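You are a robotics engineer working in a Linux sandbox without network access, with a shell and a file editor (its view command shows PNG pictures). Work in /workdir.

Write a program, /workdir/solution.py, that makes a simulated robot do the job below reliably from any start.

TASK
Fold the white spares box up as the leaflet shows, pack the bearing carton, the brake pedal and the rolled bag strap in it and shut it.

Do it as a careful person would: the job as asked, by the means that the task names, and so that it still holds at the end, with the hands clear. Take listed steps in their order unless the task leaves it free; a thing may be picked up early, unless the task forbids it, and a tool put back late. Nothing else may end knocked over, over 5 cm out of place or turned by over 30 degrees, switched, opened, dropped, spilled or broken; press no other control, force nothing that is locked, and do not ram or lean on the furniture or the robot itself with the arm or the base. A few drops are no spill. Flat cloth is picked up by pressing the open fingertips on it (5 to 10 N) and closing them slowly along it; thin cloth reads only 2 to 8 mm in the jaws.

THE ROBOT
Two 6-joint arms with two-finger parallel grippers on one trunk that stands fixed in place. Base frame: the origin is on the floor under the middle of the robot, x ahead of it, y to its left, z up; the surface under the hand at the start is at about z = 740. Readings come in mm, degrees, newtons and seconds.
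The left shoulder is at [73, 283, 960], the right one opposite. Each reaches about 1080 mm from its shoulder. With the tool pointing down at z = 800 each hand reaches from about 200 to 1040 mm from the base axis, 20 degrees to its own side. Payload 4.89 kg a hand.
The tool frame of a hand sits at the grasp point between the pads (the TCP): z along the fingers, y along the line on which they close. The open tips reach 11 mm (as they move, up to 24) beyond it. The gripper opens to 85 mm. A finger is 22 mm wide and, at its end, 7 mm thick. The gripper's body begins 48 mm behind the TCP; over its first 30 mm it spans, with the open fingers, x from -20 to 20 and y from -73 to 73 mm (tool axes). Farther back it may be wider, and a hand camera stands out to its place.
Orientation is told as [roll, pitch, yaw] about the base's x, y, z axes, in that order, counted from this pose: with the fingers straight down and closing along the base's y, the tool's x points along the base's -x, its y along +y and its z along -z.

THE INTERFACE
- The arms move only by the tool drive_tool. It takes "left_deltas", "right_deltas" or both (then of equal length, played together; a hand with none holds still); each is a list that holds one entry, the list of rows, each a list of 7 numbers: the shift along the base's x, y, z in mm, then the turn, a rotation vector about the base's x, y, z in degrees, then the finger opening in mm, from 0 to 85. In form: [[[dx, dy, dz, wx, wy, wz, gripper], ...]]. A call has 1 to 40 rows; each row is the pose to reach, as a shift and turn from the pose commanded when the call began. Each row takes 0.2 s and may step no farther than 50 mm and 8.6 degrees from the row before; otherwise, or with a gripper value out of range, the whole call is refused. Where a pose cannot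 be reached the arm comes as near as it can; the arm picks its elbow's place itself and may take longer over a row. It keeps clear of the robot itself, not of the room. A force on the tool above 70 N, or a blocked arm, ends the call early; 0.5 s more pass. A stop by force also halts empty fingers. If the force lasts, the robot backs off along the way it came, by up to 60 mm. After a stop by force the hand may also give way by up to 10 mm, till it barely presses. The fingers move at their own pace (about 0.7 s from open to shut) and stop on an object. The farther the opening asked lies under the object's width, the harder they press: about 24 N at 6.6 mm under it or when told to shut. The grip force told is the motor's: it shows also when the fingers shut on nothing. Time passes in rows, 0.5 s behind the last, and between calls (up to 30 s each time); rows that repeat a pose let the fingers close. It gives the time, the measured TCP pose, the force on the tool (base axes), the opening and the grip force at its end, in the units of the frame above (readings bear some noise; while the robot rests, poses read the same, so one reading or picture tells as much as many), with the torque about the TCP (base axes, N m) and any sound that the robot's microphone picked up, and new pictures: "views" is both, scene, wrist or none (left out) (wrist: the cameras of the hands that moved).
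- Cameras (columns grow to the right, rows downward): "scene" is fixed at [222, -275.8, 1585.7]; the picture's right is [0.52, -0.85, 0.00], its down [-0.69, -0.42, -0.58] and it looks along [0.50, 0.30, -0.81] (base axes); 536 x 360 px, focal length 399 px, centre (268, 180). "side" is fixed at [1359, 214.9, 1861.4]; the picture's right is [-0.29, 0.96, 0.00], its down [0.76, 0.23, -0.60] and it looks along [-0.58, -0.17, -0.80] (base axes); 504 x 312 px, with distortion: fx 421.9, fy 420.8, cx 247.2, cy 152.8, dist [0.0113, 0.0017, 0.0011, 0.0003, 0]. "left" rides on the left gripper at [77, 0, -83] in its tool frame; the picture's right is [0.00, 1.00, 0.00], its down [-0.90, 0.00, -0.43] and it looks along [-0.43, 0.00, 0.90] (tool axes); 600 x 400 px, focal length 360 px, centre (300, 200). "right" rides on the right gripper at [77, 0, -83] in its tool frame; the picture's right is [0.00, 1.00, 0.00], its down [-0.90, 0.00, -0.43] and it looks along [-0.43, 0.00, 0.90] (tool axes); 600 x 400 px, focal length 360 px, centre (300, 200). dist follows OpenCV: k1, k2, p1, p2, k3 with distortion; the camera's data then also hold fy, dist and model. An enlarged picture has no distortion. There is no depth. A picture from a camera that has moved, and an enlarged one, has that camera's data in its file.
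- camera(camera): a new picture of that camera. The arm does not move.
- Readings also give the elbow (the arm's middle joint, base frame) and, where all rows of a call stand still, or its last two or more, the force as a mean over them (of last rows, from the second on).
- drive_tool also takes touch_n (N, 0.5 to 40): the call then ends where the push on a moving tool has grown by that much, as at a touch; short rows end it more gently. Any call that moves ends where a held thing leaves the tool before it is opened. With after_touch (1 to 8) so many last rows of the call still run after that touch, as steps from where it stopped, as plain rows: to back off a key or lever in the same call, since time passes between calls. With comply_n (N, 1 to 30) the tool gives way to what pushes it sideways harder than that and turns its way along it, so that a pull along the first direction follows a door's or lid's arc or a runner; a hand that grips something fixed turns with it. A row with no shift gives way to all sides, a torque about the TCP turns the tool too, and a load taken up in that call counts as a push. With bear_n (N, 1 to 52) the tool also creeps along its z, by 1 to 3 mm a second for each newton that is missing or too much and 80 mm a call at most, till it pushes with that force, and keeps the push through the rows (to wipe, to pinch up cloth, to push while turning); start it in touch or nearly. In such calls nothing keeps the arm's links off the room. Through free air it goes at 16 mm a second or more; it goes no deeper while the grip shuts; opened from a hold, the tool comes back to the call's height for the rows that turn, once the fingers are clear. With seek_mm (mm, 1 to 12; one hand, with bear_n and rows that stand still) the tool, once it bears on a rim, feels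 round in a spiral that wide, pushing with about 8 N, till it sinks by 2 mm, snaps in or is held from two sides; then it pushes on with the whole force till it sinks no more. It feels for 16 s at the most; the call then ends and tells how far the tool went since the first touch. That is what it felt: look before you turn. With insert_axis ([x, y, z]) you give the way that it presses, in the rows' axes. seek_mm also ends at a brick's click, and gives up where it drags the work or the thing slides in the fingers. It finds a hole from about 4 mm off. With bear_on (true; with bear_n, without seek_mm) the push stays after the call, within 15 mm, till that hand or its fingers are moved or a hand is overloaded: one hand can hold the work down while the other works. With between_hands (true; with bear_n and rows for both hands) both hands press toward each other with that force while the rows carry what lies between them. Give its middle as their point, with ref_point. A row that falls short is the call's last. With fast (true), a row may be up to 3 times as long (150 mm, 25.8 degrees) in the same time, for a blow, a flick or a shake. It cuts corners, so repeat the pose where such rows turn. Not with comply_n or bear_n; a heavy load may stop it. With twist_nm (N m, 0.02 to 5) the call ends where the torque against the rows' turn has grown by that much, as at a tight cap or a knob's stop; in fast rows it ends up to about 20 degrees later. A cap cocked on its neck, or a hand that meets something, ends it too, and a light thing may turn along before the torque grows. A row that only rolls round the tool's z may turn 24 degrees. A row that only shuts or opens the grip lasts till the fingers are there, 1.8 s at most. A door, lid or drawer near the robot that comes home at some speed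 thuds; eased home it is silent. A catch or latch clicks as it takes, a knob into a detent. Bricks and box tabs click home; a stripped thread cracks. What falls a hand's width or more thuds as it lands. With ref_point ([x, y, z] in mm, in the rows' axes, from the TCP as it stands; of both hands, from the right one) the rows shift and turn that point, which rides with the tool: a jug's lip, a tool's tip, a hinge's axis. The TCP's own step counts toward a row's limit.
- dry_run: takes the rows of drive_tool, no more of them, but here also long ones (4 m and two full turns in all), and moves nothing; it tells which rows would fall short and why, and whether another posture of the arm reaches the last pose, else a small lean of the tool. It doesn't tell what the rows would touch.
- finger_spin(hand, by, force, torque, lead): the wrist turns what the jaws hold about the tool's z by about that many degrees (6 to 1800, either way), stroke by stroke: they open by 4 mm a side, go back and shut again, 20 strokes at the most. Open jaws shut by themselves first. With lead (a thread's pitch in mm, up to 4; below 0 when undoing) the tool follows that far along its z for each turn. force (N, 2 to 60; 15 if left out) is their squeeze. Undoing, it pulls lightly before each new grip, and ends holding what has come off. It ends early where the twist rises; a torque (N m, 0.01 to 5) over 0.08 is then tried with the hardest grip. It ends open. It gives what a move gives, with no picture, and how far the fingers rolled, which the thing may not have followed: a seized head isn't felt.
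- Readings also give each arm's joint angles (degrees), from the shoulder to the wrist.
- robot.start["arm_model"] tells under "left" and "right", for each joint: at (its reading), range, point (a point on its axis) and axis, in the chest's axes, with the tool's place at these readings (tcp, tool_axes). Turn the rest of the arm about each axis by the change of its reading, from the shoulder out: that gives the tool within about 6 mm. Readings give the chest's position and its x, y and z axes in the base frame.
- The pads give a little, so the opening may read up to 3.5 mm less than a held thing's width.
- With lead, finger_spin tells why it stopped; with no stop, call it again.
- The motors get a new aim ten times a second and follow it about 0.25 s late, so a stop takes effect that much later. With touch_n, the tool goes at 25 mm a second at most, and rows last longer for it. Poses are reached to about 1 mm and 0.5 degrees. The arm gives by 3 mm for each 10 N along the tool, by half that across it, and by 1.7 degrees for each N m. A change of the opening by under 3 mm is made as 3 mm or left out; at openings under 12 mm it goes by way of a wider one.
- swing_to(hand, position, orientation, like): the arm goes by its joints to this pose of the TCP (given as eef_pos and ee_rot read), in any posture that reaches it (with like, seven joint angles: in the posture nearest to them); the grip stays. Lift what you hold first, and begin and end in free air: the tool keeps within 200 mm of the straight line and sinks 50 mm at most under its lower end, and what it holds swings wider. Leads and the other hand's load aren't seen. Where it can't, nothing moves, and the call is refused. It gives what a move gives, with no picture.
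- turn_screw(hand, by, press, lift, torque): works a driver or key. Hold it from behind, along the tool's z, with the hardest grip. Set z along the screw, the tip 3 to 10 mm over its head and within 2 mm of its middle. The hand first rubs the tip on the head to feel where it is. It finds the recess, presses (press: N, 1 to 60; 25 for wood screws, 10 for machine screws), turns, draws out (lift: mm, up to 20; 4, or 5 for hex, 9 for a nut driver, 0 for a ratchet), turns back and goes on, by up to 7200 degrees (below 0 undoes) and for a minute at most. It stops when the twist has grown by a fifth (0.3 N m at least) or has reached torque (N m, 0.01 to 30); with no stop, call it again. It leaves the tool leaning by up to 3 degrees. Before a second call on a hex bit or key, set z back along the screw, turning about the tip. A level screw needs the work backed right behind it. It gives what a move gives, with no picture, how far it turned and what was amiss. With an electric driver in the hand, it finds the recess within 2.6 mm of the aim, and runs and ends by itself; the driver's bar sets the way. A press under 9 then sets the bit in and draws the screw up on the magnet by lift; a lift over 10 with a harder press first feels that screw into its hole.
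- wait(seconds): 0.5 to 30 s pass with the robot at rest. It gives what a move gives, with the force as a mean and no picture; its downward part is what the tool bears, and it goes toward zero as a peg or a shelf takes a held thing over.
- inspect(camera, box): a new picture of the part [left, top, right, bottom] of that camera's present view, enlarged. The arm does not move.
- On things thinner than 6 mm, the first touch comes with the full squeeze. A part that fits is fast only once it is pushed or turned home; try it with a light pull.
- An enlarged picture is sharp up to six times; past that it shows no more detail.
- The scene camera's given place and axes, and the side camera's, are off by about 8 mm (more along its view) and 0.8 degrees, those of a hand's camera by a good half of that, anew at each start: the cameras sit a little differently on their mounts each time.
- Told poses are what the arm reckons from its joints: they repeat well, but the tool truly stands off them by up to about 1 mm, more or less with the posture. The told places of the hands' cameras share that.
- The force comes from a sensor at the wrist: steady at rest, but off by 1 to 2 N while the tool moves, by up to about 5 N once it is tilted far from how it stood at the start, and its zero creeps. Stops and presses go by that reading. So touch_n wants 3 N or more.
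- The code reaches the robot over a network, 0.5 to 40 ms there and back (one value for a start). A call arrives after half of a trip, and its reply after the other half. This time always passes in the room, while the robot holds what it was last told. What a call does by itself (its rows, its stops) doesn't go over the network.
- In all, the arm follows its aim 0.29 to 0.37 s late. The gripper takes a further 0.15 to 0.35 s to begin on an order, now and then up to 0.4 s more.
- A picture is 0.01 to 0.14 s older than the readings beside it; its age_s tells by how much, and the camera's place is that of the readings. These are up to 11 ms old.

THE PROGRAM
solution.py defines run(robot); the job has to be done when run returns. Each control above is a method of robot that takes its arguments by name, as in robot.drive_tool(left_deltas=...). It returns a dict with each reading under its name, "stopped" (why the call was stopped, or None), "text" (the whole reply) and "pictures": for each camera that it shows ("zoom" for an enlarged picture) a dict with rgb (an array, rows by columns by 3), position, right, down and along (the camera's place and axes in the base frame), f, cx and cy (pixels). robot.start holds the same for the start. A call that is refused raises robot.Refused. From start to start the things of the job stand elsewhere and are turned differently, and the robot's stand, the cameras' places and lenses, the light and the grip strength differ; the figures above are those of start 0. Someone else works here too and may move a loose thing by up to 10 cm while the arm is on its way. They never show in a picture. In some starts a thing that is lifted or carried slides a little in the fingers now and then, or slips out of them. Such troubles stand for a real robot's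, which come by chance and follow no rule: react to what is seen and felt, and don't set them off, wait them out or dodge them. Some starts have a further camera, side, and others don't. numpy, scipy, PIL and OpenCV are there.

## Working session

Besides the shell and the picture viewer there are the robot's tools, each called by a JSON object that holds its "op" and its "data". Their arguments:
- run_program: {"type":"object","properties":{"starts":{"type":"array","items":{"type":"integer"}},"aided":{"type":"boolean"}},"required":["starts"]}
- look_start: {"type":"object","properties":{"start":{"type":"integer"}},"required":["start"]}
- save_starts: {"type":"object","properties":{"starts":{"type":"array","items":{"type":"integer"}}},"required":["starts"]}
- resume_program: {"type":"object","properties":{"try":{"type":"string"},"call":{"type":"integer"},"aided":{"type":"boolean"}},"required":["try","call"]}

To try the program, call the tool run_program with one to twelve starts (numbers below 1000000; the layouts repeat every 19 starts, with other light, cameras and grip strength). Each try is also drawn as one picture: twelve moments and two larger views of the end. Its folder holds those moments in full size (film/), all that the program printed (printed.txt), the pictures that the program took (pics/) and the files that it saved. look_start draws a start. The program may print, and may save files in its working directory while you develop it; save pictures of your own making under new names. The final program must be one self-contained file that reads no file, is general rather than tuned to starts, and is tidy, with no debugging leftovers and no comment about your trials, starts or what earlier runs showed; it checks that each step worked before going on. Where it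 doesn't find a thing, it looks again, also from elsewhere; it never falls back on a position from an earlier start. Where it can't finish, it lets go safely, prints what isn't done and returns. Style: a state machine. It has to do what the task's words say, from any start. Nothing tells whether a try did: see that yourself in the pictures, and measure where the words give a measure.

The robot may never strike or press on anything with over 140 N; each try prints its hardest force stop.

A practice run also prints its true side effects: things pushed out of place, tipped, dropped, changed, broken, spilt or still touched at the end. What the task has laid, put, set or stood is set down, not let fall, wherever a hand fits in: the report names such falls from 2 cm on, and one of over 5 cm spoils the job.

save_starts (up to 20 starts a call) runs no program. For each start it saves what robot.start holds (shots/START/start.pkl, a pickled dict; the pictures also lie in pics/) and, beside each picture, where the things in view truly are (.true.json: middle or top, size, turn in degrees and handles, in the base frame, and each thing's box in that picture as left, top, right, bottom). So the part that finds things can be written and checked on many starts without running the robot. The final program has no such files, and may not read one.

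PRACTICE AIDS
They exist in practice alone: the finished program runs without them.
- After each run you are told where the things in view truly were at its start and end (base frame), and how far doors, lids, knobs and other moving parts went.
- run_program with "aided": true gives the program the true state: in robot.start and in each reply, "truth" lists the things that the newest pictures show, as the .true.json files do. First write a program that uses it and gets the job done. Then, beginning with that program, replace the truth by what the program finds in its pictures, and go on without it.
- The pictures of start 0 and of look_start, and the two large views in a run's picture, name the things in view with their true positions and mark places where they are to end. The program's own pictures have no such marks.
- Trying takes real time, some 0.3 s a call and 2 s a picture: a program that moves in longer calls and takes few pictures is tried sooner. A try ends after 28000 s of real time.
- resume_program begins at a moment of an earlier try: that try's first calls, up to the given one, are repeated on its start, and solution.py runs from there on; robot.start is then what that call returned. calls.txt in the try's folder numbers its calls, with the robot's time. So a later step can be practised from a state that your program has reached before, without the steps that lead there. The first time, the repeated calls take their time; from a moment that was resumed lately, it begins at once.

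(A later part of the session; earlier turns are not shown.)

```bash
cd /workdir && cat src/p3_vision.py src/p4_table.py
```

```text
# ---------------------------------------------------------------- pictures

class View:
    """A picture of a hand camera. The mount is that camera's shift and turn from its told place."""

    def __init__(self, picture, hand, mount, balls):
        self.hand, self.mount, self.focal = hand, mount, picture["f"]
        self.centre = vec(picture["cx"], picture["cy"]) - 0.5
        self.told_eye = vec(*picture["position"])
        self.told_axes = np.array([picture["right"], picture["down"], picture["along"]]).T
        rgb = picture["rgb"]
        if "dist" in picture:
            lens = np.array([[self.focal, 0, self.centre[0]], [0, picture["fy"], self.centre[1]], [0, 0, 1]])
            plain = np.array([[self.focal, 0, self.centre[0]], [0, self.focal, self.centre[1]], [0, 0, 1]])
            rgb = cv2.undistort(rgb, lens, vec(*picture["dist"]), None, plain)
        self.rgb = cv2.GaussianBlur(rgb.astype(np.float32), (0, 0), 0.7)
        self.logs = np.log(self.rgb + 6)
        self.whiteness = self.logs[..., 2] - 0.4 * self.logs[..., 0]
        rows, columns = rgb.shape[:2]
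        rays = self.rays(np.dstack(np.meshgrid(np.arange(2, columns, 4), np.arange(2, rows, 4))))
        offsets = balls[:, :3] - self.eye
        ahead = np.sqrt(np.maximum(0, length(offsets) ** 2 - (balls[:, 3] + 4) ** 2))
        in_front = (offsets @ self.axes[:, 2] > 20) & (ahead > 0)
        hidden = (rays @ offsets[in_front].T > ahead[in_front]).any(-1)
        self.open = cv2.resize((~hidden).astype(np.float32), (columns, rows))

    @property
    def eye(self):
        return self.told_eye + self.told_axes @ self.mount[:3]

    @property
    def axes(self):
        return self.told_axes @ turn(self.mount[3:])

    def project(self, points):
        local = (points - self.eye) @ self.axes
        return self.centre + self.focal * local[..., :2] / np.maximum(local[..., 2:], 1)

    def rays(self, pixels):
        plane = (pixels - self.centre) / self.focal
        return unit(np.concatenate([plane, np.ones_like(plane[..., :1])], -1)) @ self.axes.T

    def sees(self, pixels):
        return sample(self.open, pixels) > 0.99


def sample(image, pixels):
    """The image at pixels (any shape by 2), 0 outside it."""
    count = pixels.size // 2
    grid = np.zeros((count // 1024 + 1, 1024, 2), np.float32)
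    grid.reshape(-1, 2)[:count] = pixels.reshape(-1, 2)
    values = cv2.remap(image, grid, None, cv2.INTER_LINEAR)
    return values.reshape(-1, *image.shape[2:])[:count].reshape(*pixels.shape[:-1], *image.shape[2:])


def across(ways):
    return np.stack([ways[..., 1], -ways[..., 0]], -1)


def white_edges(view, box, width=1.2):
    """The rim points at which white should end in the view: numbers, pixels and ways out of the white."""
    points = box.points()
    pixels = view.project(points)
    normals = across(unit(view.project(points + box.rim_ways()) - pixels))
    beside = np.vstack([pixels - width * normals, pixels + width * normals])
    before, behind = box.shows_white(view.eye, view.rays(beside)).reshape(2, -1)
    numbers = np.flatnonzero(before != behind)
    return numbers, pixels[numbers], (normals * np.where(before, 1, -1)[:, None])[numbers]


def find_edges(view, pixels, normals, reach):
    """Near each pixel, how far along its normal the whiteness drops, and how clearly (0 to 1)."""
    steps = np.arange(-reach - 1.5, reach + 1.6, 0.5)
    lines = pixels[:, None] + steps[:, None] * normals[:, None]
    profile = np.mean([sample(view.whiteness, lines + k * across(normals)[:, None]) for k in (-2, -1, 0, 1, 2)], 0)
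    drop, steps = profile[:, :-4] - profile[:, 4:], steps[2:-2]
    best = 1 + (drop / (1 + 0.5 * (steps / reach) ** 2))[:, 1:-1].argmax(1)
    low, top, high = (drop[np.arange(len(drop)), best + k] for k in (-1, 0, 1))
    offset = steps[best] + 0.25 * np.clip((high - low) / np.maximum(2 * top - low - high, 1e-6), -2, 2)
    return offset, np.clip((top - 0.04) / 0.12, 0, 1) * view.sees(lines).all(1)


def evidence(view, box, reach=1.5):
    """For each edge point that should show: its panel, and how well the view bears it out (0 to 1)."""
    numbers, pixels, normals = white_edges(view, box)
    seen = view.sees(pixels + 4 * normals) & view.sees(pixels - 4 * normals)
    return RIM_OWNER[numbers[seen]], find_edges(view, pixels[seen], normals[seen], reach)[1]


def support(view, box):
    """The share of the box's edges that the view bears out; few edges count for less."""
    clearness = evidence(view, box)[1]
    return clearness.sum() / max(len(clearness), 50)


def best_fold(view, box, crease, angles):
    """The box with that crease at the angle which the view bears out best."""
    return max((box.but({crease: angle}) for angle in angles),
               key=lambda trial: (evidence(view, trial, 2)[1] - 0.5).sum())


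def fit_box(views, box, creases=(), mounts=(), reaches=(10, 6, 4, 3, 2)):
    """Fits the box's place, the folds of some creases and, in place, some camera mounts to the views."""
    def applied(values):
        for i, mount in enumerate(mounts):
            mount[:] = values[3 + len(creases) + 6 * i:][:6]
        return box.but(zip(creases, values[3:]), values[:3])

    def misses(values):
        points = applied(values).points()
        return np.concatenate([((view.project(points[numbers]) - found) * normals).sum(1)
                               for view, numbers, found, normals, _ in matches])

    values = np.r_[box.place, [box.folds[name] for name in creases], *mounts]
    expected = np.r_[values[:3 + len(creases)], np.zeros(6 * len(mounts))]
    spread = np.r_[10, 10, 3, [5] * len(creases), [3, 3, 3, 0.4, 0.4, 0.4] * len(mounts)]
    for reach in reaches:
        matches = []
        for view in views:
            numbers, pixels, normals = white_edges(view, applied(values))
            offset, clearness = find_edges(view, pixels, normals, reach)
            matches.append((view, numbers, pixels + offset[:, None] * normals, normals, clearness))
        for _ in range(3):
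            miss = misses(values)
            slopes = np.array([misses(values + step) - miss for step in 0.01 * np.eye(len(values))]) / 0.01
            weighted = slopes * np.concatenate([match[4] for match in matches]) / (1 + (3 * miss / reach) ** 2)
            values = values - np.linalg.solve(weighted @ slopes.T + np.diag(spread ** -2),
                                              weighted @ miss + (values - expected) / spread ** 2)
    return applied(values)


def best_shift(view, image, inner, outer, shifts, contrast):
    """The shift at which the image is most clearly higher at the inner points than at the outer, and its score."""
    pixels = [view.project((points + shifts[:, None]).astype(np.float32)) for points in (inner, outer)]
    step = np.tanh((sample(image, pixels[0]) - sample(image, pixels[1])) / contrast)
    scores = (step * (view.sees(pixels[0]) & view.sees(pixels[1]))).mean(1)
    return scores.max(), shifts[scores.argmax()]


def grid(radius, step):
    line = np.arange(-radius, radius + step / 2, step)
    shifts = np.array([(x, y, 0) for x in line for y in line])
    return shifts[length(shifts) < radius + step / 2]


def search_box(view, box, radius, yaws):
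    """The box of this shape, within a radius of its place and at one of the yaws, that fits the view best."""
    results = []
    image = cv2.GaussianBlur(view.whiteness, (0, 0), 2)
    for yaw in yaws:
        trial = box.but(place=(*box.place[:2], yaw))
        numbers, pixels, normals = white_edges(view, trial, 6)
        some = np.linspace(0, len(numbers) - 1, 90).astype(int)
        depth = length(trial.points()[numbers[some]] - view.eye)[:, None]
        inner, outer = (view.eye + depth * view.rays(pixels[some] + k * normals[some]) for k in (-6, 6))
        score, shift = best_shift(view, image, inner, outer, grid(radius, 9), 0.25)
        results.append((score, *(box.place[:2] + shift[:2]), yaw))
    return box.but(place=max(results)[1:])


# ---------------------------------------------------------------- the spares

class Spare:
    """A thing to pack, with its widths across y and x and the place that it gets in the box's frame."""

    def __init__(self, name, outline, height, widths, slot, colour, least):
        self.name, self.height, self.widths, self.slot = name, height, widths, vec(*slot)
        self.colour, self.least = vec(*colour), least
        self.solid = np.array([(x, y, z) for x, y in outline for z in (0, height)], float)


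def make_spares():
    """The colour weighs the logarithms of red, green and blue; a spare shows at least the value after it."""
    carton = [(x, y) for x in (-20, 20) for y in (-25, 25)]
    pedal = [(x, side * y) for side in (1, -1) for x, y in ((-27, 15), (-23, 19.3), (24, 14.5), (27, 11))]
    roll = [21 * heading(angle)[:2] for angle in range(0, 360, 20)]
    return [Spare("brake pedal", pedal, 16, (36, 54), (1, 4, 90), (1, -1, 0), 0.5),
            Spare("bearing carton", carton, 18, (50, 40), (51, 4, 0), (-1, 0, 1), 0.22),
            Spare("rolled bag strap", roll, 19, (42, 42), (-50, 4, 0), (-1.7, 0, 0.7), 0.55)]


PEDAL, CARTON, STRAP = SPARES = make_spares()


def card_colour(views, box):
    """The logarithms of red, green and blue of the white card in a camera's views."""
    points = put(box.place, grid(80, 8) + (0, 40, CARD))
    colours = np.vstack([sample(view.logs, view.project(points))[view.sees(view.project(points))] for view in views])
    return np.median(colours[colours.max(1) <= max(np.log(245), np.percentile(colours.max(1), 10))], 0)


def spare_image(view, spare, white):
    """A picture that is high where the spare's colour shows."""
    colours = view.logs - np.float32(white)
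    image = colours @ spare.colour
    if spare is STRAP:
        size = int(80 * view.focal / (view.eye[2] - TABLE_Z))
        image -= cv2.morphologyEx(cv2.blur(image, (5, 5)), cv2.MORPH_OPEN, np.ones((size, size)))
        image -= 4 * sum(np.maximum(0, colours @ other.colour - 0.3) for other in (CARTON, PEDAL))
    return np.float32(np.clip(image, 0, 4 * spare.least))


def fit_spare(view, image, spare, place, floor):
    """Score and place of the spare, standing at the height floor, that fits the image best near a place."""
    for radius, step, turns, width in ((12, 3, range(0, 360, 15), 4), (3, 0.6, range(-10, 11, 2), 1.5)):
        results = []
        for yaw in place[2] + np.array([0] if spare is STRAP else turns):
            solid = put((*place[:2], yaw), spare.solid + Z * floor)
            hull = cv2.convexHull(view.project(solid).astype(np.float32))[:, 0]
            hull = np.vstack([hull, hull[:1]])
            run = np.r_[0, np.cumsum(length(np.diff(hull, axis=0)))]
            rim = np.array([np.interp(np.linspace(0, run[-1], 48, False), run, column) for column in hull.T]).T
            normals = across(unit(np.roll(rim, -1, 0) - np.roll(rim, 1, 0)))
            depth = length(solid.mean(0) - view.eye)
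            inner, outer = (view.eye + depth * view.rays(rim + k * view.focal / depth * normals)
                            for k in (-width, width))
            score, shift = best_shift(view, image, inner, outer, grid(radius, step), spare.least)
            results.append((score, *(place[:2] + shift[:2]), yaw))
        score, place = max(results)[0], vec(*max(results)[1:])
    return score, place


def spare_sightings(view, spare, white, floor=0):
    """Score and place of everything in the view that looks like the spare."""
    image = spare_image(view, spare, white)
    guesses = []
    for level in (1, 1.6, 2.4):
        mask = np.uint8((image > level * spare.least) & (view.open > 0.5))
        mask = cv2.morphologyEx(cv2.morphologyEx(mask, cv2.MORPH_OPEN, np.ones((3, 3))), cv2.MORPH_CLOSE, np.ones((5, 5)))
        _, _, stats, centres = cv2.connectedComponentsWithStats(mask)
        for area, ray in zip(stats[1:, cv2.CC_STAT_AREA], view.rays(centres[1:])):
            depth = (TABLE_Z + floor + spare.height / 2 - view.eye[2]) / min(ray[2], -0.01)
            guess = (view.eye + depth * ray) * (1, 1, 0)
            right_size = 600 < area * (depth / view.focal) ** 2 * (ray @ view.axes[:, 2]) ** 3 < 4000
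            if right_size and all(length(guess - other) > 6 for other in guesses):
                guesses.append(guess)
    return [fit_spare(view, image, spare, guess, floor) for guess in guesses]


# ---------------------------------------------------------------- the table

CELL = 4
MAP_CORNER = vec(100, -640)
MAP_POINTS = np.dstack(np.meshgrid(*(np.arange(start, start + 1280, CELL) for start in MAP_CORNER), TABLE_Z))


def footprint(points, margin=0):
    """The map cells within a margin of the points' convex hull."""
    mask = np.zeros(MAP_POINTS.shape[:2], np.uint8)
    hull = cv2.convexHull(np.int32(np.rint((points[:, :2] - MAP_CORNER) / CELL)))
    cv2.fillConvexPoly(mask, hull, 1)
    return (cv2.polylines(mask, [hull], True, 1, 1 + int(2 * margin / CELL))) > 0


def depth_inside(mask):
    """For each cell, how far inside the mask it lies; negative outside."""
    return np.float32(CELL * (ndimage.distance_transform_edt(mask) - ndimage.distance_transform_edt(~mask)))


def map_value(cells, points):
    return sample(cells, np.clip((points[..., :2] - MAP_CORNER) / CELL, 0, len(cells) - 1))


def border_map(views):
    """For each cell, how sharply the views change there, and whether any of them shows it."""
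    total, count = np.zeros((2, *MAP_POINTS.shape[:2]))
    for view in views:
        logs = cv2.GaussianBlur(np.log(view.rgb + 12), (0, 0), 0.8)
        slope = np.hypot(cv2.Sobel(logs, -1, 1, 0), cv2.Sobel(logs, -1, 0, 1)).max(-1) / 8
        pixels = view.project(MAP_POINTS)
        total += view.sees(pixels) * np.minimum(sample(cv2.dilate(slope, np.ones((3, 3))), pixels), 0.15)
        count += view.sees(pixels)
    return total / np.maximum(count, 1), count > 0


def straight_border(points, sharpness, inside, angle):
    """The clearest border across a bearing, between the robot and a point inside: score, bearing, distance."""
    strip = np.int32(np.clip(np.rint(points @ heading(angle) / CELL), 0, 400))
    mean = np.bincount(strip, sharpness, 401) / np.maximum(np.bincount(strip, minlength=401), 60)
    ridge = (mean - np.maximum(np.roll(mean, 4), np.roll(mean, -4)))[5:max(6, int(inside @ heading(angle) / CELL))]
    return ridge.max(), angle, CELL * (5 + ridge.argmax())


def in_front_of(things, middle):
    """The cells that can be reached in a straight line from the middle without meeting one of the things."""
    sector, distance = np.int32(bearing((MAP_POINTS - middle).T).T + 180) % 360, length(MAP_POINTS - middle)
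    nearest = np.full(360, 2000.0)
    np.minimum.at(nearest, sector[things], distance[things])
    return distance < ndimage.grey_opening(nearest, 15, mode="wrap")[sector]


class Table:
    """The table top as seen in the views: where it ends and where things stand that have to stay."""

    def __init__(self, views, box, spares):
        loose = np.any([footprint(box.points("corners"), 12)]
                       + [footprint(put(place, spare.solid), 28) for spare, place in spares.items()], 0)
        middle = put(box.place, BLANK_MIDDLE)
        sharpness, seen = border_map(views)
        plain = seen & ~loose & (MAP_POINTS[..., 0] > 200)
        corners = [[straight_border(MAP_POINTS[plain], sharpness[plain], middle, angle + square)
                    for square in (0, -90)] for angle in np.arange(0, 90, 0.5)]
        edges = [edge for edge in max(corners, key=lambda pair: pair[0][0] + pair[1][0]) if edge[0] > 0.012]
        if not edges:
            raise Trouble("the table's edge was not found")
        self.to_edge = np.float32(np.min([MAP_POINTS @ heading(angle) - distance for _, angle, distance in edges], 0))
        rest = ~loose & (self.to_edge > 20)
        labels, _ = ndimage.label(rest & (sharpness > 0.085), np.ones((3, 3)))
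        things = rest & (~seen | (labels > 0) & (np.bincount(labels.ravel())[labels] > 40))
        self.to_things = 40 + depth_inside(depth_inside(in_front_of(things, middle)) > 40)

    def edge_room(self, points):
        return map_value(self.to_edge, points)

    def free_room(self, points):
        return map_value(self.to_things, points)

    def ball_room(self, balls):
        """How far the balls keep from the standing things, which may rise steeply from their borders."""
        room = self.free_room(balls) - balls[:, 3]
        return np.maximum(room, balls[:, 2] - balls[:, 3] - TABLE_Z - np.clip(50 - 1.4 * room, 50, 330)).min()
```

```bash
cd /workdir && cat src/p5_arms.py src/p6_paths.py
```

```text
# ---------------------------------------------------------------- the arms

REST = {"left": pose((470, 350, 1000), 180), "right": pose((450, -350, 1000), 180)}
CAMERA_RANGE = {"left": (15, 315), "right": (45, 345)}


class Slipped(Trouble):
    """What a hand carried has left it."""


def camera_bearing(hand, angle):
    """The same bearing, within the turn that this hand's wrist can make."""
    middle = np.mean(CAMERA_RANGE[hand])
    return middle + wrap(angle - middle)


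def wrist_allows(hand, q):
    return CAMERA_RANGE[hand][0] <= q[3] <= CAMERA_RANGE[hand][1]


def in_rows(paths, step, swing):
    """Cuts the hands' paths, which are of equal length, into rows of at most that step and swing."""
    corners = np.array(list(paths.values()))
    rows = []
    for start, end in zip(corners.swapaxes(0, 1), corners.swapaxes(0, 1)[1:]):
        count = max(1, *length(end[:, :3] - start[:, :3]) / step, *length(end[:, 3:6] - start[:, 3:6]) / swing)
        rows += [dict(zip(paths, row)) for row in np.linspace(start, end, int(np.ceil(count - 1e-6)) + 1)[1:]]
    return rows


class Arms:
    """Moves the hands along lists of base-frame poses, and remembers where each is told to be."""

    def __init__(self, robot):
        self.robot, self.reading = robot, robot.start
        self.aims = {hand: self.pose(hand) for hand in HANDS}

    def pose(self, hand):
        axes = Rotation.from_euler("xyz", self.reading[f"{hand}_ee_rot"], degrees=True).as_matrix() @ DOWN
        lean = unit(-axes[:2, 2]) * np.degrees(np.arctan2(length(axes[:2, 2]), -axes[2, 2]))
        camera = camera_bearing(hand, bearing(turn(vec(lean[1], -lean[0], 0)) @ axes[:, 0]))
        return vec(*(self.reading[f"{hand}_eef_pos"] + TIP * axes[:, 2]), camera, *lean, np.clip(self.opening(hand), 0, 85))

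    def opening(self, hand):
        return self.reading[f"{hand}_opening"]

    def force(self, hand):
        return vec(*self.reading[f"{hand}_ft_force"])

    def balls(self):
        return np.vstack([arm_balls(hand, self.pose(hand)) for hand in HANDS])

    def wait(self, seconds):
        self.reading = self.robot.wait(seconds=seconds)

    def picture(self, hand):
        self.wait(0.5)
        return self.robot.camera(camera=hand)["pictures"][hand]

    def check(self, rows):
        standing_at = {hand: self.pose(hand) for hand in HANDS}
        for row in rows:
            if min(arm_joints(hand, q)[4] for hand, q in row.items()) < 3:
                raise Trouble("a pose is out of reach")
            if gap(*(arm_balls(hand, q) for hand, q in {**standing_at, **row}.items())) < 0:
                raise Trouble("the arms would meet")

    def go(self, paths, step=30, swing=7, settle=0, touch=None, carrying=False):
        """Drives the hands along their paths. With touch, it ends at that force and says whether it did."""
        rows = in_rows({hand: [self.aims[hand], *path] for hand, path in paths.items()}, step, swing)
        rows += rows[-1:] * settle
        self.check(rows)
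        while rows:
            call, rows, told = rows[:40], rows[40:], dict(self.aims)
            deltas = {f"{hand}_deltas": [[self.delta(told[hand], row[hand]) for row in call]] for hand in call[0]}
            self.reading = self.robot.drive_tool(**deltas, **({"touch_n": touch} if touch else {}))
            stopped = self.reading["stopped"]
            if not stopped:
                self.aims.update(call[-1])
                continue
            number = re.search(r"row (\d+)", stopped)
            left_over = call[min(int(number[1]) if number else len(call), len(call)) - 1:]
            self.aims = {hand: shifted(self.pose(hand), opening=q[6]) for hand, q in {**told, **left_over[0]}.items()}
            if "left the tool" not in stopped:
                if touch:
                    return True
                raise Trouble(stopped)
            if carrying:
                raise Slipped("it slipped from the fingers")
            rest = {hand: [self.aims[hand]] + [row.get(hand, told[hand]) for row in left_over + rows] for hand in HANDS}
            rows = in_rows(rest, 45, 8.3)
        return False

    @staticmethod
    def delta(start, end):
        rotation = Rotation.from_matrix(tool_axes(end) @ tool_axes(start).T).as_rotvec(degrees=True)
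        return [float(value) for value in (*(tcp(end) - tcp(start)), *rotation, end[6])]


# ---------------------------------------------------------------- paths, in the box's frame

HOVER = 135
HOLD_LEAN = 28


class Hinge:
    """A crease that lies on the table: a point under it, and the bearing and depth of the panel beyond."""

    def __init__(self, name, point, outward, depth):
        self.name, self.point, self.outward, self.depth = name, vec(*point, 0), outward, depth
        self.out = heading(outward)

    def at_edge(self, camera, radius, angle=0, lean=0):
        """The back of a pad against the panel's edge, which is that far out and raised by that angle."""
        edge = self.out * (6 + radius * cos(angle) + CARD / 2 * sin(angle))
        rise = CARD / 2 * (1 - cos(angle)) + radius * sin(angle) - 6 * sin(lean)
        return pose(self.point + edge + Z * rise, camera, self.outward, lean)

    def behind(self, camera, radius, angle):
        """The fingertips against the outer face of the panel at that angle."""
        face = self.out * sin(angle) - Z * cos(angle)
        point = self.point + radius * (self.out * cos(angle) + Z * sin(angle)) + (face + Z) * CARD / 2
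        q = pose(point, camera, self.outward, 30 * np.clip((170 - angle) / 70, 0, 1))
        return touching(q, -face if angle > 86 else -self.out)

    def under(self, camera, radius):
        """The leaning fingertips just above the table, that far from the crease."""
        return standing(touching(pose(self.point + self.out * radius, camera, self.outward, 30), -self.out), 2)


SIDES = {sign: Hinge(f"{side} side", (sign * SIDE_X, 0), 90 - 90 * sign, SIDE_HEIGHT) for sign, side in SIDE_NAME.items()}
WINGS = {sign: Hinge(f"{side} wing", (sign * WING_X, 186), 90 - 90 * sign, WING_DEPTH) for sign, side in SIDE_NAME.items()}
TOP_OF_FRONT = Hinge("wall top", (0, -LID_Y), -90, 50.3)
FLAP = Hinge("flap", (0, FLAP_Y), 90, FLAP_DEPTH)
FRONT_CREASE, BACK_CREASE = vec(0, -WALL_Y, CARD / 2), vec(0, WALL_Y, CARD / 2)
LID_CREASE = BACK_CREASE + WALL_HEIGHT * Z


def holding(x, y, toward, lean=HOLD_LEAN, z=CARD):
    """Shut fingers set on the card, leaning out of the other hand's way."""
    return standing(pose((x, y, 0), toward, toward, lean), z)


def behind_ear(sign, end, camera, angle, z=10):
    """The fingers behind the ear at that end of a standing side."""
    flat, folded = Y * end, -X * sign
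    around = 38 * (flat * cos(angle) + folded * sin(angle)) + 14.5 * (flat * sin(angle) - folded * cos(angle))
    return pose(vec(sign * SIDE_X, end * EAR_Y, z) + around, camera)


def spoke(angle):
    """The direction of a panel that is raised by that angle from pointing along y."""
    return vec(0, cos(angle), sin(angle))


def scooping(angle, radius, lean):
    """The lower of the open fingers under the front wall."""
    return by_pad(pose(FRONT_CREASE + radius * spoke(180 - angle), 360, -90, lean, 36), Y)


def pushing(angle, radius):
    """The upper of the open fingers behind the inner wall."""
    return by_pad(pose(FRONT_CREASE + radius * spoke(180 - angle), 360, -90, 50, 40), -Y)


def astride(near, far, least_lean=-90):
    """Open fingers with one pad on each of two points, to either side of a fold."""
    lean = max(least_lean, bearing((far - near)[1:]))
    return pose(near, 360, -90, lean, length(far - near))


def rolling(top, inner, radius, height):
    """One pad backs the front wall at a height while the other turns the wall top and the inner wall."""
    way = 90 - top - inner
    far = FRONT_CREASE + WALL_HEIGHT * Z + WALL_TOP * spoke(90 - top) + radius * spoke(way) + CARD / 2 * spoke(way + 90)
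    return by_pad(astride(vec(0, -WALL_Y - CARD / 2, height), far), Y)


def tucking(ajar, flap):
    """One pad on the lid, which stands ajar by that angle, and one on its flap."""
    lid = 180 - ajar
    corner = LID_CREASE + LID_DEPTH * spoke(lid)
    near = corner + 22 * spoke(lid + flap) + CARD / 2 * spoke(lid + flap - 90)
    return by_pad(astride(near, corner - 28 * spoke(lid) + CARD / 2 * spoke(lid - 90), 12), Y)


def on_lid(ajar):
    return by_pad(pose(LID_CREASE + 95 * spoke(180 - ajar) + CARD / 2 * Z, 360, -90, 25, 54), -Y)


def behind_lid(wall, lid, radius=105):
    """Shut fingers on the outside of the lid; both angles count from lying flat behind the box."""
    point = BACK_CREASE + WALL_HEIGHT * spoke(wall) + radius * spoke(lid) + CARD / 2 * spoke(lid - 90)
    return touching(pose(point, 90, 90, HOLD_LEAN), spoke(max(lid, 62) + 90))


def behind_box(y, z):
    return touching(pose((0, y, z), 90, 90, 20), -Y)


def on_tray(tilt, opening):
    """The grip on the left side, with the tray tipped about the back crease."""
    point = BACK_CREASE + turn(-X * tilt) @ (vec(-SIDE_X, 5, 22) - BACK_CREASE)
    return pose(point, 90, 90, tilt - 45, opening)


def on_side(sign, camera, opening):
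    return pose((sign * SIDE_X, 0, 14), camera, opening=opening)


# ---------------------------------------------------------------- plans

BEST_SITE = vec(570, 0, -55)
WORK_AREA = np.array([(side * x, y, 0) for side in (1, -1) for x, y in ((40, -230), (137, -122), (137, 215), (70, 285))], float)


def margin(table, hand, poses):
    """By how much the hand reaches these base-frame poses and keeps off the standing things."""
    if not all(wrist_allows(hand, q) for q in poses):
        return -np.inf
    return min(min(arm_joints(hand, q)[4] - 8, table.ball_room(arm_balls(hand, q))) for q in poses)


def local_camera(hand, place, angle):
    """A camera bearing in a place's frame, changed by whole turns to suit the wrist."""
    return camera_bearing(hand, angle + place[2]) - place[2]


def choose_site(table):
    """A place for the folding: near the best one for the arms, well on the table and clear of other things."""
    def cost(place):
        return (length(place[:2] - BEST_SITE[:2]) + 3 * max(0, 150 - table.edge_room(put(place, np.zeros(3))))
                + 3 * max(0, 30 - table.free_room(put(place, WORK_AREA)).min()))

    return min((BEST_SITE + shift for shift in grid(90, 10)), key=cost)


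def plan_first_side(table, place, sign):
    """Margin, working hand, its camera bearing and the other hand's hold for folding a side where the blank lies."""
    hinge, plans = SIDES[sign], []
    for worker, camera in itertools.product(HANDS, (90, 270)):
        holder, camera = OTHER[worker], local_camera(worker, place, camera)
        start = hinge.at_edge(camera, hinge.depth + 7)
        work = [placed(place, q) for q in (at_height(start, HOVER), start, hinge.under(camera, hinge.depth + 6),
                                           *(hinge.behind(camera, 35, angle) for angle in (60, 100, 135, 165)))]
        own = margin(table, worker, work)
        if own < 0:
            continue
        balls = np.vstack([arm_balls(worker, q) for q in (*np.linspace(REST[worker], work[0], 6), *work[1:])])
        for toward, y, lean in itertools.product(range(0, 360, 15), (0, -35, 35), (HOLD_LEAN, 20)):
            hold = holding(-40 * sign, y, local_camera(holder, place, toward), lean)
            poses = [placed(place, q) for q in (hold, at_height(hold, HOVER))]
            room = min(own, margin(table, holder, poses), 25)
            if room > 0:
                plans.append((min(room, gap(arm_balls(holder, poses[0]), balls) - 3) - abs(y) / 20, worker, camera, hold))
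    return max(plans, key=lambda plan: plan[0], default=(-np.inf,))


def plan_slide(table, place, site, sign):
    """Margin, hand, camera bearing and the places on the way for sliding the blank to the site by a standing side."""
    share = np.linspace(0, 1, 21)[:, None]
    start, end = (vec(*put(p, BLANK_MIDDLE)[:2], p[2]) for p in (place, site))
    outline, plans = Box((0, 0, 0)).points("corners") - Z * TABLE_Z, []
    for detour in grid(60, 30):
        middles = start + share * (end - start) + 4 * share * (1 - share) * detour
        places = [vec(*put(middle, -BLANK_MIDDLE)[:2], middle[2]) for middle in middles]
        room = np.array([min(table.free_room(put(p, outline)).min(), table.edge_room(put(p, BLANK_MIDDLE)) - 50) for p in places])
        room = (room - np.minimum(0, room[0] - 12) * (1 - share[:, 0]) ** 3).min()
        for hand, camera in itertools.product(HANDS, (90, 270)):
            camera = local_camera(hand, place, camera)
            grips = [placed(p, on_side(sign, camera, 44)) for p in places[::4]]
            reach = margin(table, hand, grips + [shifted(grips[0], Z * HOVER)])
            plans.append((min(room, reach, 25) - length(detour) / 20, hand, camera, places))
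    return max(plans, key=lambda plan: plan[0])


def gripping(spare, place, floor, camera, lean, opening):
    """The open hand round a spare; it leans toward its camera to reach farther."""
    q = pose(put(place, Z * (floor + spare.height / 2)), camera, camera, lean)
    advance = (q[2] + foremost(q, -Z)[2] - TABLE_Z - floor - 3) / cos(lean)
    return shifted(drawn_back(q, -advance), opening=opening)


def clear_height(hand, q, points, load=0):
    """The lowest height of the fingertips at which the hand, and a load of that radius, clear the points."""
    balls = np.vstack([arm_balls(hand, q)[:17], (*q[:3] + Z * (load - 3), load)])
    apart = length(balls[:, None, :2] - points[:, :2])
    reach = balls[:, 3:] + 3
    lift = np.sqrt(np.maximum(0, reach ** 2 - apart ** 2))
    lift[-1] = load
    return q[2] + np.where(apart < reach, points[:, 2] + lift - balls[:, 2:3], -np.inf).max()


def carry_path(hand, start, end, obstacles):
    """A straight way from one grip to another, no higher than the obstacles ask for."""
    count = int(max(length(end[:2] - start[:2]) / 20, abs(end[3] - start[3]) / 8)) + 2
    poses = np.linspace(start, end, count)
    heights = [max(TABLE_Z + 20, clear_height(hand, q, obstacles, 36) + 8) for q in poses]
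    return [at_height(q, z) for q, z in zip(poses, ndimage.maximum_filter1d(heights, 3))]


def grips(table, hand, spare, place, floor, obstacles, lean, twists, play):
    """Twist against the spare, width and pose of each grip for which the hand has room."""
    for twist in twists:
        width = spare.widths[twist % 180 == 90]
        q = gripping(spare, place, floor, camera_bearing(hand, place[2] + twist), lean, width + play)
        if margin(table, hand, [q, shifted(q, Z * 90)]) > 0 and clear_height(hand, q, obstacles) <= q[2]:
            yield twist, width, q


def plan_carry(table, spare, place, floor, goals, goal_floor, obstacles, leans):
    """Hand, width and the grips at both ends for taking a spare to the first goal that can be reached, or None."""
    twists = range(0, 360, 30 if spare is STRAP else 90)
    picks = [(lean, hand, play, *grip) for lean, hand, play in itertools.product(leans, HANDS, (22, 10))
             for grip in grips(table, hand, spare, place, floor, obstacles, lean, twists, play)]
    for goal in goals if picks else ():
        plans = []
        for lean, hand in sorted({pick[:2] for pick in picks}):
            puts = list(grips(table, hand, spare, goal, goal_floor, obstacles, lean, range(0, 360, 90), 12))
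            for (_, _, play, twist, width, start), (end_twist, end_width, end) in itertools.product(
                    [pick for pick in picks if pick[:2] == (lean, hand)], puts):
                effort = (20 * lean - 10 * play + abs(end[3] - start[3]) + abs(start[3] - 180) / 2
                          + 100 * (end_twist % 180 > 0 and goal_floor > 0) + 100 * (twist % 180 > 0 and spare is PEDAL))
                if width == end_width and margin(table, hand, [shifted((start + end) / 2, Z * 30)]) > 0:
                    plans.append((effort, hand, width, start, end))
        if plans:
            return min(plans, key=lambda plan: plan[0])[1:]
    return None


def handy(site, points):
    """Whether spares at these points have a low way into the box, past its raised lid."""
    local = seen_from(site, points)
    near = [length(points[..., :2] - (60, 420 * side)) < 850 for side in (1, -1)]
    return (local[..., 1] < 0.4 * np.abs(local[..., 0])) & (near[0] | near[1])
```

```bash
cd /workdir && cat src/p7_worker.py
```

```text
# ---------------------------------------------------------------- seeing and handling

OVERVIEWS = [{"left": viewing(vec(x, y + 70, TABLE_Z), 520, 90), "right": viewing(vec(x, y - 70, TABLE_Z), 520, 270)}
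             for x, y in ((680, 50), (560, 0), (740, 100))]
FOUND = 0.55


class Worker:
    """What the robot knows of the scene, and the small acts that the steps are made of."""

    def __init__(self, robot):
        self.arms = Arms(robot)
        self.mounts = {hand: np.zeros(6) for hand in HANDS}
        self.levels = dict.fromkeys(HANDS, 0.0)
        self.whites, self.spares = {}, {}
        self.box = self.table = self.site = self.loaded = None

    # ---- moving

    def here(self, hand):
        """The pose that a hand is told to have, in the box's frame."""
        return shifted(unplaced(self.box.place, self.arms.aims[hand]), -Z * self.levels[hand])

    def force(self, hand):
        return self.arms.force(hand) @ turn(Z * self.box.place[2])

    def move(self, hand, path, *pace, **options):
        """Drives a hand along poses in the box's frame."""
        path = [placed(self.box.place, shifted(q, Z * self.levels[hand])) for q in path]
        return self.arms.go({hand: path}, *pace, **options)

    def rise(self, hand, height=80):
        q = self.here(hand)
        if q[2] < height:
            self.move(hand, [at_height(q, height)])

    def travel(self, hand, goal):
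        """Takes a hand over the box and past the standing things to a base-frame pose."""
        safe = max(TABLE_Z + 48, self.box.points("corners")[:, 2].max()) + 30
        start, end = (at_height(q, max(q[2], safe)) for q in (self.arms.aims[hand], goal))
        middle = (start + end) / 2
        ways = [[start, shifted(middle, shift), end] for shift in ((0, 0, 0), (-80, 0, 40), (-160, 0, 100))]
        way = max(ways, key=lambda poses: min(1, margin(self.table, hand, [
            q for a, b in zip(poses, poses[1:]) for q in np.linspace(a, b, 6)[1:-1]])))
        self.arms.go({hand: way + [goal]}, 44, 8)

    def rest(self, *hands):
        for hand in sorted(hands, key=lambda hand: -self.arms.aims[hand][2]):
            if not np.allclose(self.arms.aims[hand], REST[hand]):
                self.travel(hand, REST[hand])

    def let_go(self):
        """Sets down what is held, opens the fingers and lifts both hands."""
        for hand in HANDS:
            self.arms.aims[hand][:6] = self.arms.pose(hand)[:6]
        for hand in sorted(HANDS, key=lambda hand: -self.arms.aims[hand][2]):
            if self.loaded == hand:
                self.arms.go({hand: [at_height(self.arms.aims[hand], TABLE_Z)]}, 4, touch=4)
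            q, opening = self.arms.aims[hand], self.arms.opening(hand)
            if q[6] < opening - 1.5:
                q = shifted(q, opening=max(36, opening + 12))
                self.arms.go({hand: [q]}, settle=2)
            if q[2] < TABLE_Z + 200:
                self.arms.go({hand: [drawn_back(q, 30), shifted(drawn_back(q, 30), Z * 50)]}, 15)
        self.loaded = None

    # ---- seeing

    def look(self, hand):
        return View(self.arms.picture(hand), hand, self.mounts[hand], self.arms.balls())

    def overview(self, number):
        self.arms.go({hand: [q] for hand, q in OVERVIEWS[number].items()}, 44, 8)
        return [self.look(hand) for hand in HANDS]

    def locate(self, hand, creases=()):
        """Looks from where the hand is, and corrects the box's place and the folds of the creases named.

        The creases map to the range of angles in which each is looked for.
        """
        view, creases = self.look(hand), dict(creases)
        bent = [name for name, angle in self.box.folds.items() if abs(angle) > 5]
        box = fit_box([view], self.box, bent)
        for crease, (low, high) in creases.items():
            box = best_fold(view, box, crease, np.arange(low, high + 1, 3))
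        if creases:
            box = fit_box([view], box, list({*bent, *creases}), reaches=(4, 3, 2))
        if support(view, box) < FOUND:
            raise Trouble("the box is not as expected")
        self.box = self.box.but({crease: box.folds[crease] for crease in creases}, box.place)

    def approach(self, hand, q, creases=(), height=HOVER):
        """Brings a hand above a pose in the box's frame, and looks before it goes down."""
        self.travel(hand, placed(self.box.place, at_height(q, height)))
        self.locate(hand, creases)

    def find_box(self):
        """Looks for the box again from high up, round its last place."""
        for number in range(len(OVERVIEWS)):
            fits = []
            for view in self.overview(number):
                box = search_box(view, self.box, 140, self.box.place[2] + np.arange(-48, 49, 4))
                box = fit_box([view], box)
                fits.append((evidence(view, box)[1].sum(), support(view, box), *box.place))
            if max(fits)[1] > FOUND:
                self.box = self.box.but(place=max(fits)[2:])
                return
        raise Trouble("the box was not found")

    def floor(self, place):
        """The height of what a spare at that place stands on."""
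        point = seen_from(self.box.place, put(place, Z))
        return CARD * any(panel.covers(point) for name, panel in PANELS.items() if abs(self.box.folds[name]) < 10)

    def sight(self, spare, views, radius=np.inf):
        """Takes the spare's place from the views, within a radius of its last one; says whether it showed."""
        last = self.spares.get(spare, vec(650, 0, 0))
        sightings = [(score, *place) for view in views
                     for score, place in spare_sightings(view, spare, self.whites[view.hand], self.floor(last))
                     if score > 0.48 and length(place[:2] - last[:2]) < min(radius, 600)]
        if sightings:
            _, x, y, yaw = max(sightings)
            self.spares[spare] = vec(x, y, last[2] + (0 if spare is STRAP else wrap(yaw - last[2], 180)))
        return bool(sightings)

    def find_spares(self, spares):
        """Looks for spares from high up and, if need be, from elsewhere."""
        for number in range(len(OVERVIEWS)):
            if spares:
                views = self.overview(number)
                spares = [spare for spare in spares if not self.sight(spare, views)]
        if spares:
            raise Trouble(f"the {spares[0].name} was not found")

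    # ---- folding

    def hold(self, hand, q, press=18):
        """Presses the card down, without a sideways pull that would make it creep."""
        self.approach(hand, q, height=max(HOVER - 25, q[2] + 60))
        self.move(hand, [shifted(q, Z * 60)])
        free = self.force(hand)
        if not self.move(hand, [shifted(q, -Z * 10)], 5, touch=5) or abs(self.here(hand)[2] - q[2]) > 5:
            raise Trouble("the card is not under the hand that should hold it")
        self.move(hand, [shifted(q, Z * (self.here(hand)[2] - q[2] - press) - vec(*q[4:6], 0) / 10)], 4, settle=1)
        self.move(hand, [shifted(self.here(hand), (self.force(hand) - free) * (1, 1, 0) / 2.6)], settle=1)

    def lift_edge(self, hand, hinge, camera, top=85, lean=0):
        """Raises a flat panel by its edge: the fingertip pushes toward the crease and follows the arc."""
        start = hinge.at_edge(camera, hinge.depth + 7)
        self.move(hand, [at_height(start, 40), at_height(start, 6)], settle=1)
        free = self.force(hand)
        self.move(hand, [at_height(start, -2)], 3, settle=1)
        borne = (self.force(hand) - free)[2]
        if borne > 15:
            raise Trouble(f"something lies beside the {hinge.name}")
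        if borne > 1.5:
            self.levels[hand] += borne / 3.3 - 2
        radius = hinge.depth - 5
        for _ in range(5):
            self.move(hand, [at_height(hinge.at_edge(camera, radius), -1)], 3)
            push = (self.force(hand) - free) @ hinge.out
            if push > 12:
                break
            radius -= min(3, (14.5 - push) / 2.3)
        else:
            raise Trouble(f"the edge of the {hinge.name} was not felt")
        arc = [hinge.at_edge(camera, radius, angle, lean * angle / top) for angle in range(5, top + 1, 5)]
        self.move(hand, arc)
        pull = self.force(hand) - free
        self.move(hand, [hinge.at_edge(camera, radius + 12, top, lean)], 4)
        return max(pull @ hinge.out, pull @ (hinge.out * cos(top) + Z * sin(top))) > 1.2

    def bend(self, hand, hinge, camera, top, radius, seconds):
        """Pushes a raised panel over from behind, and keeps it there while the crease sets."""
        start = hinge.under(camera, hinge.depth + 6)
        self.move(hand, [shifted(start, Z * 45), start], 15, 8)
        arc = [hinge.behind(camera, radius, angle) for angle in np.linspace(35, top, 12)]
        self.move(hand, [hinge.under(camera, 0.85 * radius)] + arc, 8, settle=1)
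        if seconds:
            self.arms.wait(seconds)
        self.move(hand, [hinge.behind(camera, radius, angle) for angle in np.linspace(top, 75, 7)], 10)

    def fold(self, hand, hinge, camera, top, radius, seconds, least, riders=()):
        """Folds a panel until it springs back to no less than the least angle. The other hand holds the box.

        Riders are the panels on it that may get bent on the way.
        """
        above = hinge.at_edge(camera, hinge.depth + 7)
        creases = {hinge.name: (0, 115), **dict.fromkeys(riders, (-50, 10))}
        for extra in (0, 4, 8, 12):
            self.approach(hand, above, creases)
            if self.box.folds[hinge.name] >= least:
                return
            if self.box.folds[hinge.name] > 25 or self.lift_edge(hand, hinge, camera):
                self.bend(hand, hinge, camera, top + extra, radius, seconds)
                self.box = self.box.but({hinge.name: 0.56 * top, **dict.fromkeys(riders, -30)})
        raise Trouble(f"the {hinge.name} does not stay folded")

    def pinch(self, hand, q):
        """Goes down astride a wall and takes hold of it."""
        self.move(hand, [shifted(q, Z * 70), q], 20)
        self.move(hand, [shifted(q, opening=0)], settle=2)
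        if not 1 < self.arms.opening(hand) < 6:
            raise Trouble("the side wall is not in the fingers")

    # ---- carrying

    def obstacles(self, spare):
        """Points of the box's raised parts and of the other spares."""
        points = np.vstack([self.box.points("face")] + [put(place, other.solid * (share, share, 1))
                           for other, place in self.spares.items() if other is not spare for share in (1, 0.5)])
        return points[points[:, 2] > TABLE_Z + 8]

    def carry(self, spare, goals, goal_floor, leans):
        """Takes a spare to the first of the goals that a hand can reach; says whether there was one."""
        for _ in range(3):
            place = self.spares[spare]
            plan = plan_carry(self.table, spare, place, self.floor(place), goals, goal_floor, self.obstacles(spare), leans)
            if plan is None:
                return False
            hand, width, start, end = plan
            self.rest(OTHER[hand])
            self.travel(hand, shifted(start, Z * 90))
            if not self.sight(spare, [self.look(hand)], 130):
                self.rest(hand)
                self.find_spares([spare])
            elif length(self.spares[spare][:2] - place[:2]) < 12 and abs(self.spares[spare][2] - place[2]) < 15:
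                self.take(hand, spare, width, placed(self.spares[spare], unplaced(place, start)), end)
                return True
        raise Trouble(f"the {spare.name} does not stay in its place")

    def take(self, hand, spare, width, start, end):
        """Picks a spare up, carries it low, sets it down and looks at it."""
        self.arms.go({hand: [shifted(start, Z * 70)]})
        if self.arms.go({hand: [start]}, touch=8):
            raise Trouble(f"the fingers met something beside the {spare.name}")
        self.arms.go({hand: [shifted(start, opening=0)]}, settle=1)
        if abs(self.arms.opening(hand) - width) > 6:
            raise Trouble(f"the {spare.name} is not in the fingers")
        self.loaded = hand
        path = carry_path(hand, shifted(start, opening=0), shifted(end, opening=0), self.obstacles(spare))
        self.arms.go({hand: path}, 22, settle=1, carrying=True)
        self.arms.go({hand: [shifted(end, -Z * 4, 0)]}, 3, touch=4, carrying=True)
        if self.arms.aims[hand][2] > end[2] + 13:
            self.arms.go({hand: path[::-1]}, 22, carrying=True)
            raise Trouble(f"the {spare.name} met something on its way down")
        q = shifted(self.arms.aims[hand], opening=end[6])
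        self.arms.go({hand: [q]}, settle=2)
        self.loaded = None
        self.arms.go({hand: [shifted(q, Z * 60), shifted(q, Z * 90, width + 22)]})
        self.spares[spare] = vec(*end[:2], self.spares[spare][2] + end[3] - start[3])
        if not self.sight(spare, [self.look(hand)], 60):
            raise Trouble(f"the {spare.name} is not where it was set down")

    def park(self, spare, zone):
        """Sets a spare down outside a zone and the work area, if possible within easy reach for packing."""
        zone = zone | footprint(put(self.site, WORK_AREA), 60) | footprint(self.box.points("corners"), 50)
        free = ~zone & (self.table.to_edge > 45) & (self.table.to_things > 55)
        for other, place in self.spares.items():
            free &= (other is spare) | (length(MAP_POINTS[..., :2] - place[:2]) > 88)
        spots = MAP_POINTS[::3, ::3][free[::3, ::3]]
        cost = (length(spots[:, :2] - self.spares[spare][:2]) + 600 * ~handy(self.site, spots)
                + 5 * np.maximum(0, 75 - self.table.edge_room(spots)) + 3 * np.maximum(0, 90 - self.table.free_room(spots)))
        goals = [vec(*spot[:2], 215) for spot in spots[np.argsort(cost)]]
        if not self.carry(spare, goals, 0, (0, 15, 28, 38)):
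            raise Trouble(f"there is no way to move the {spare.name}")
```

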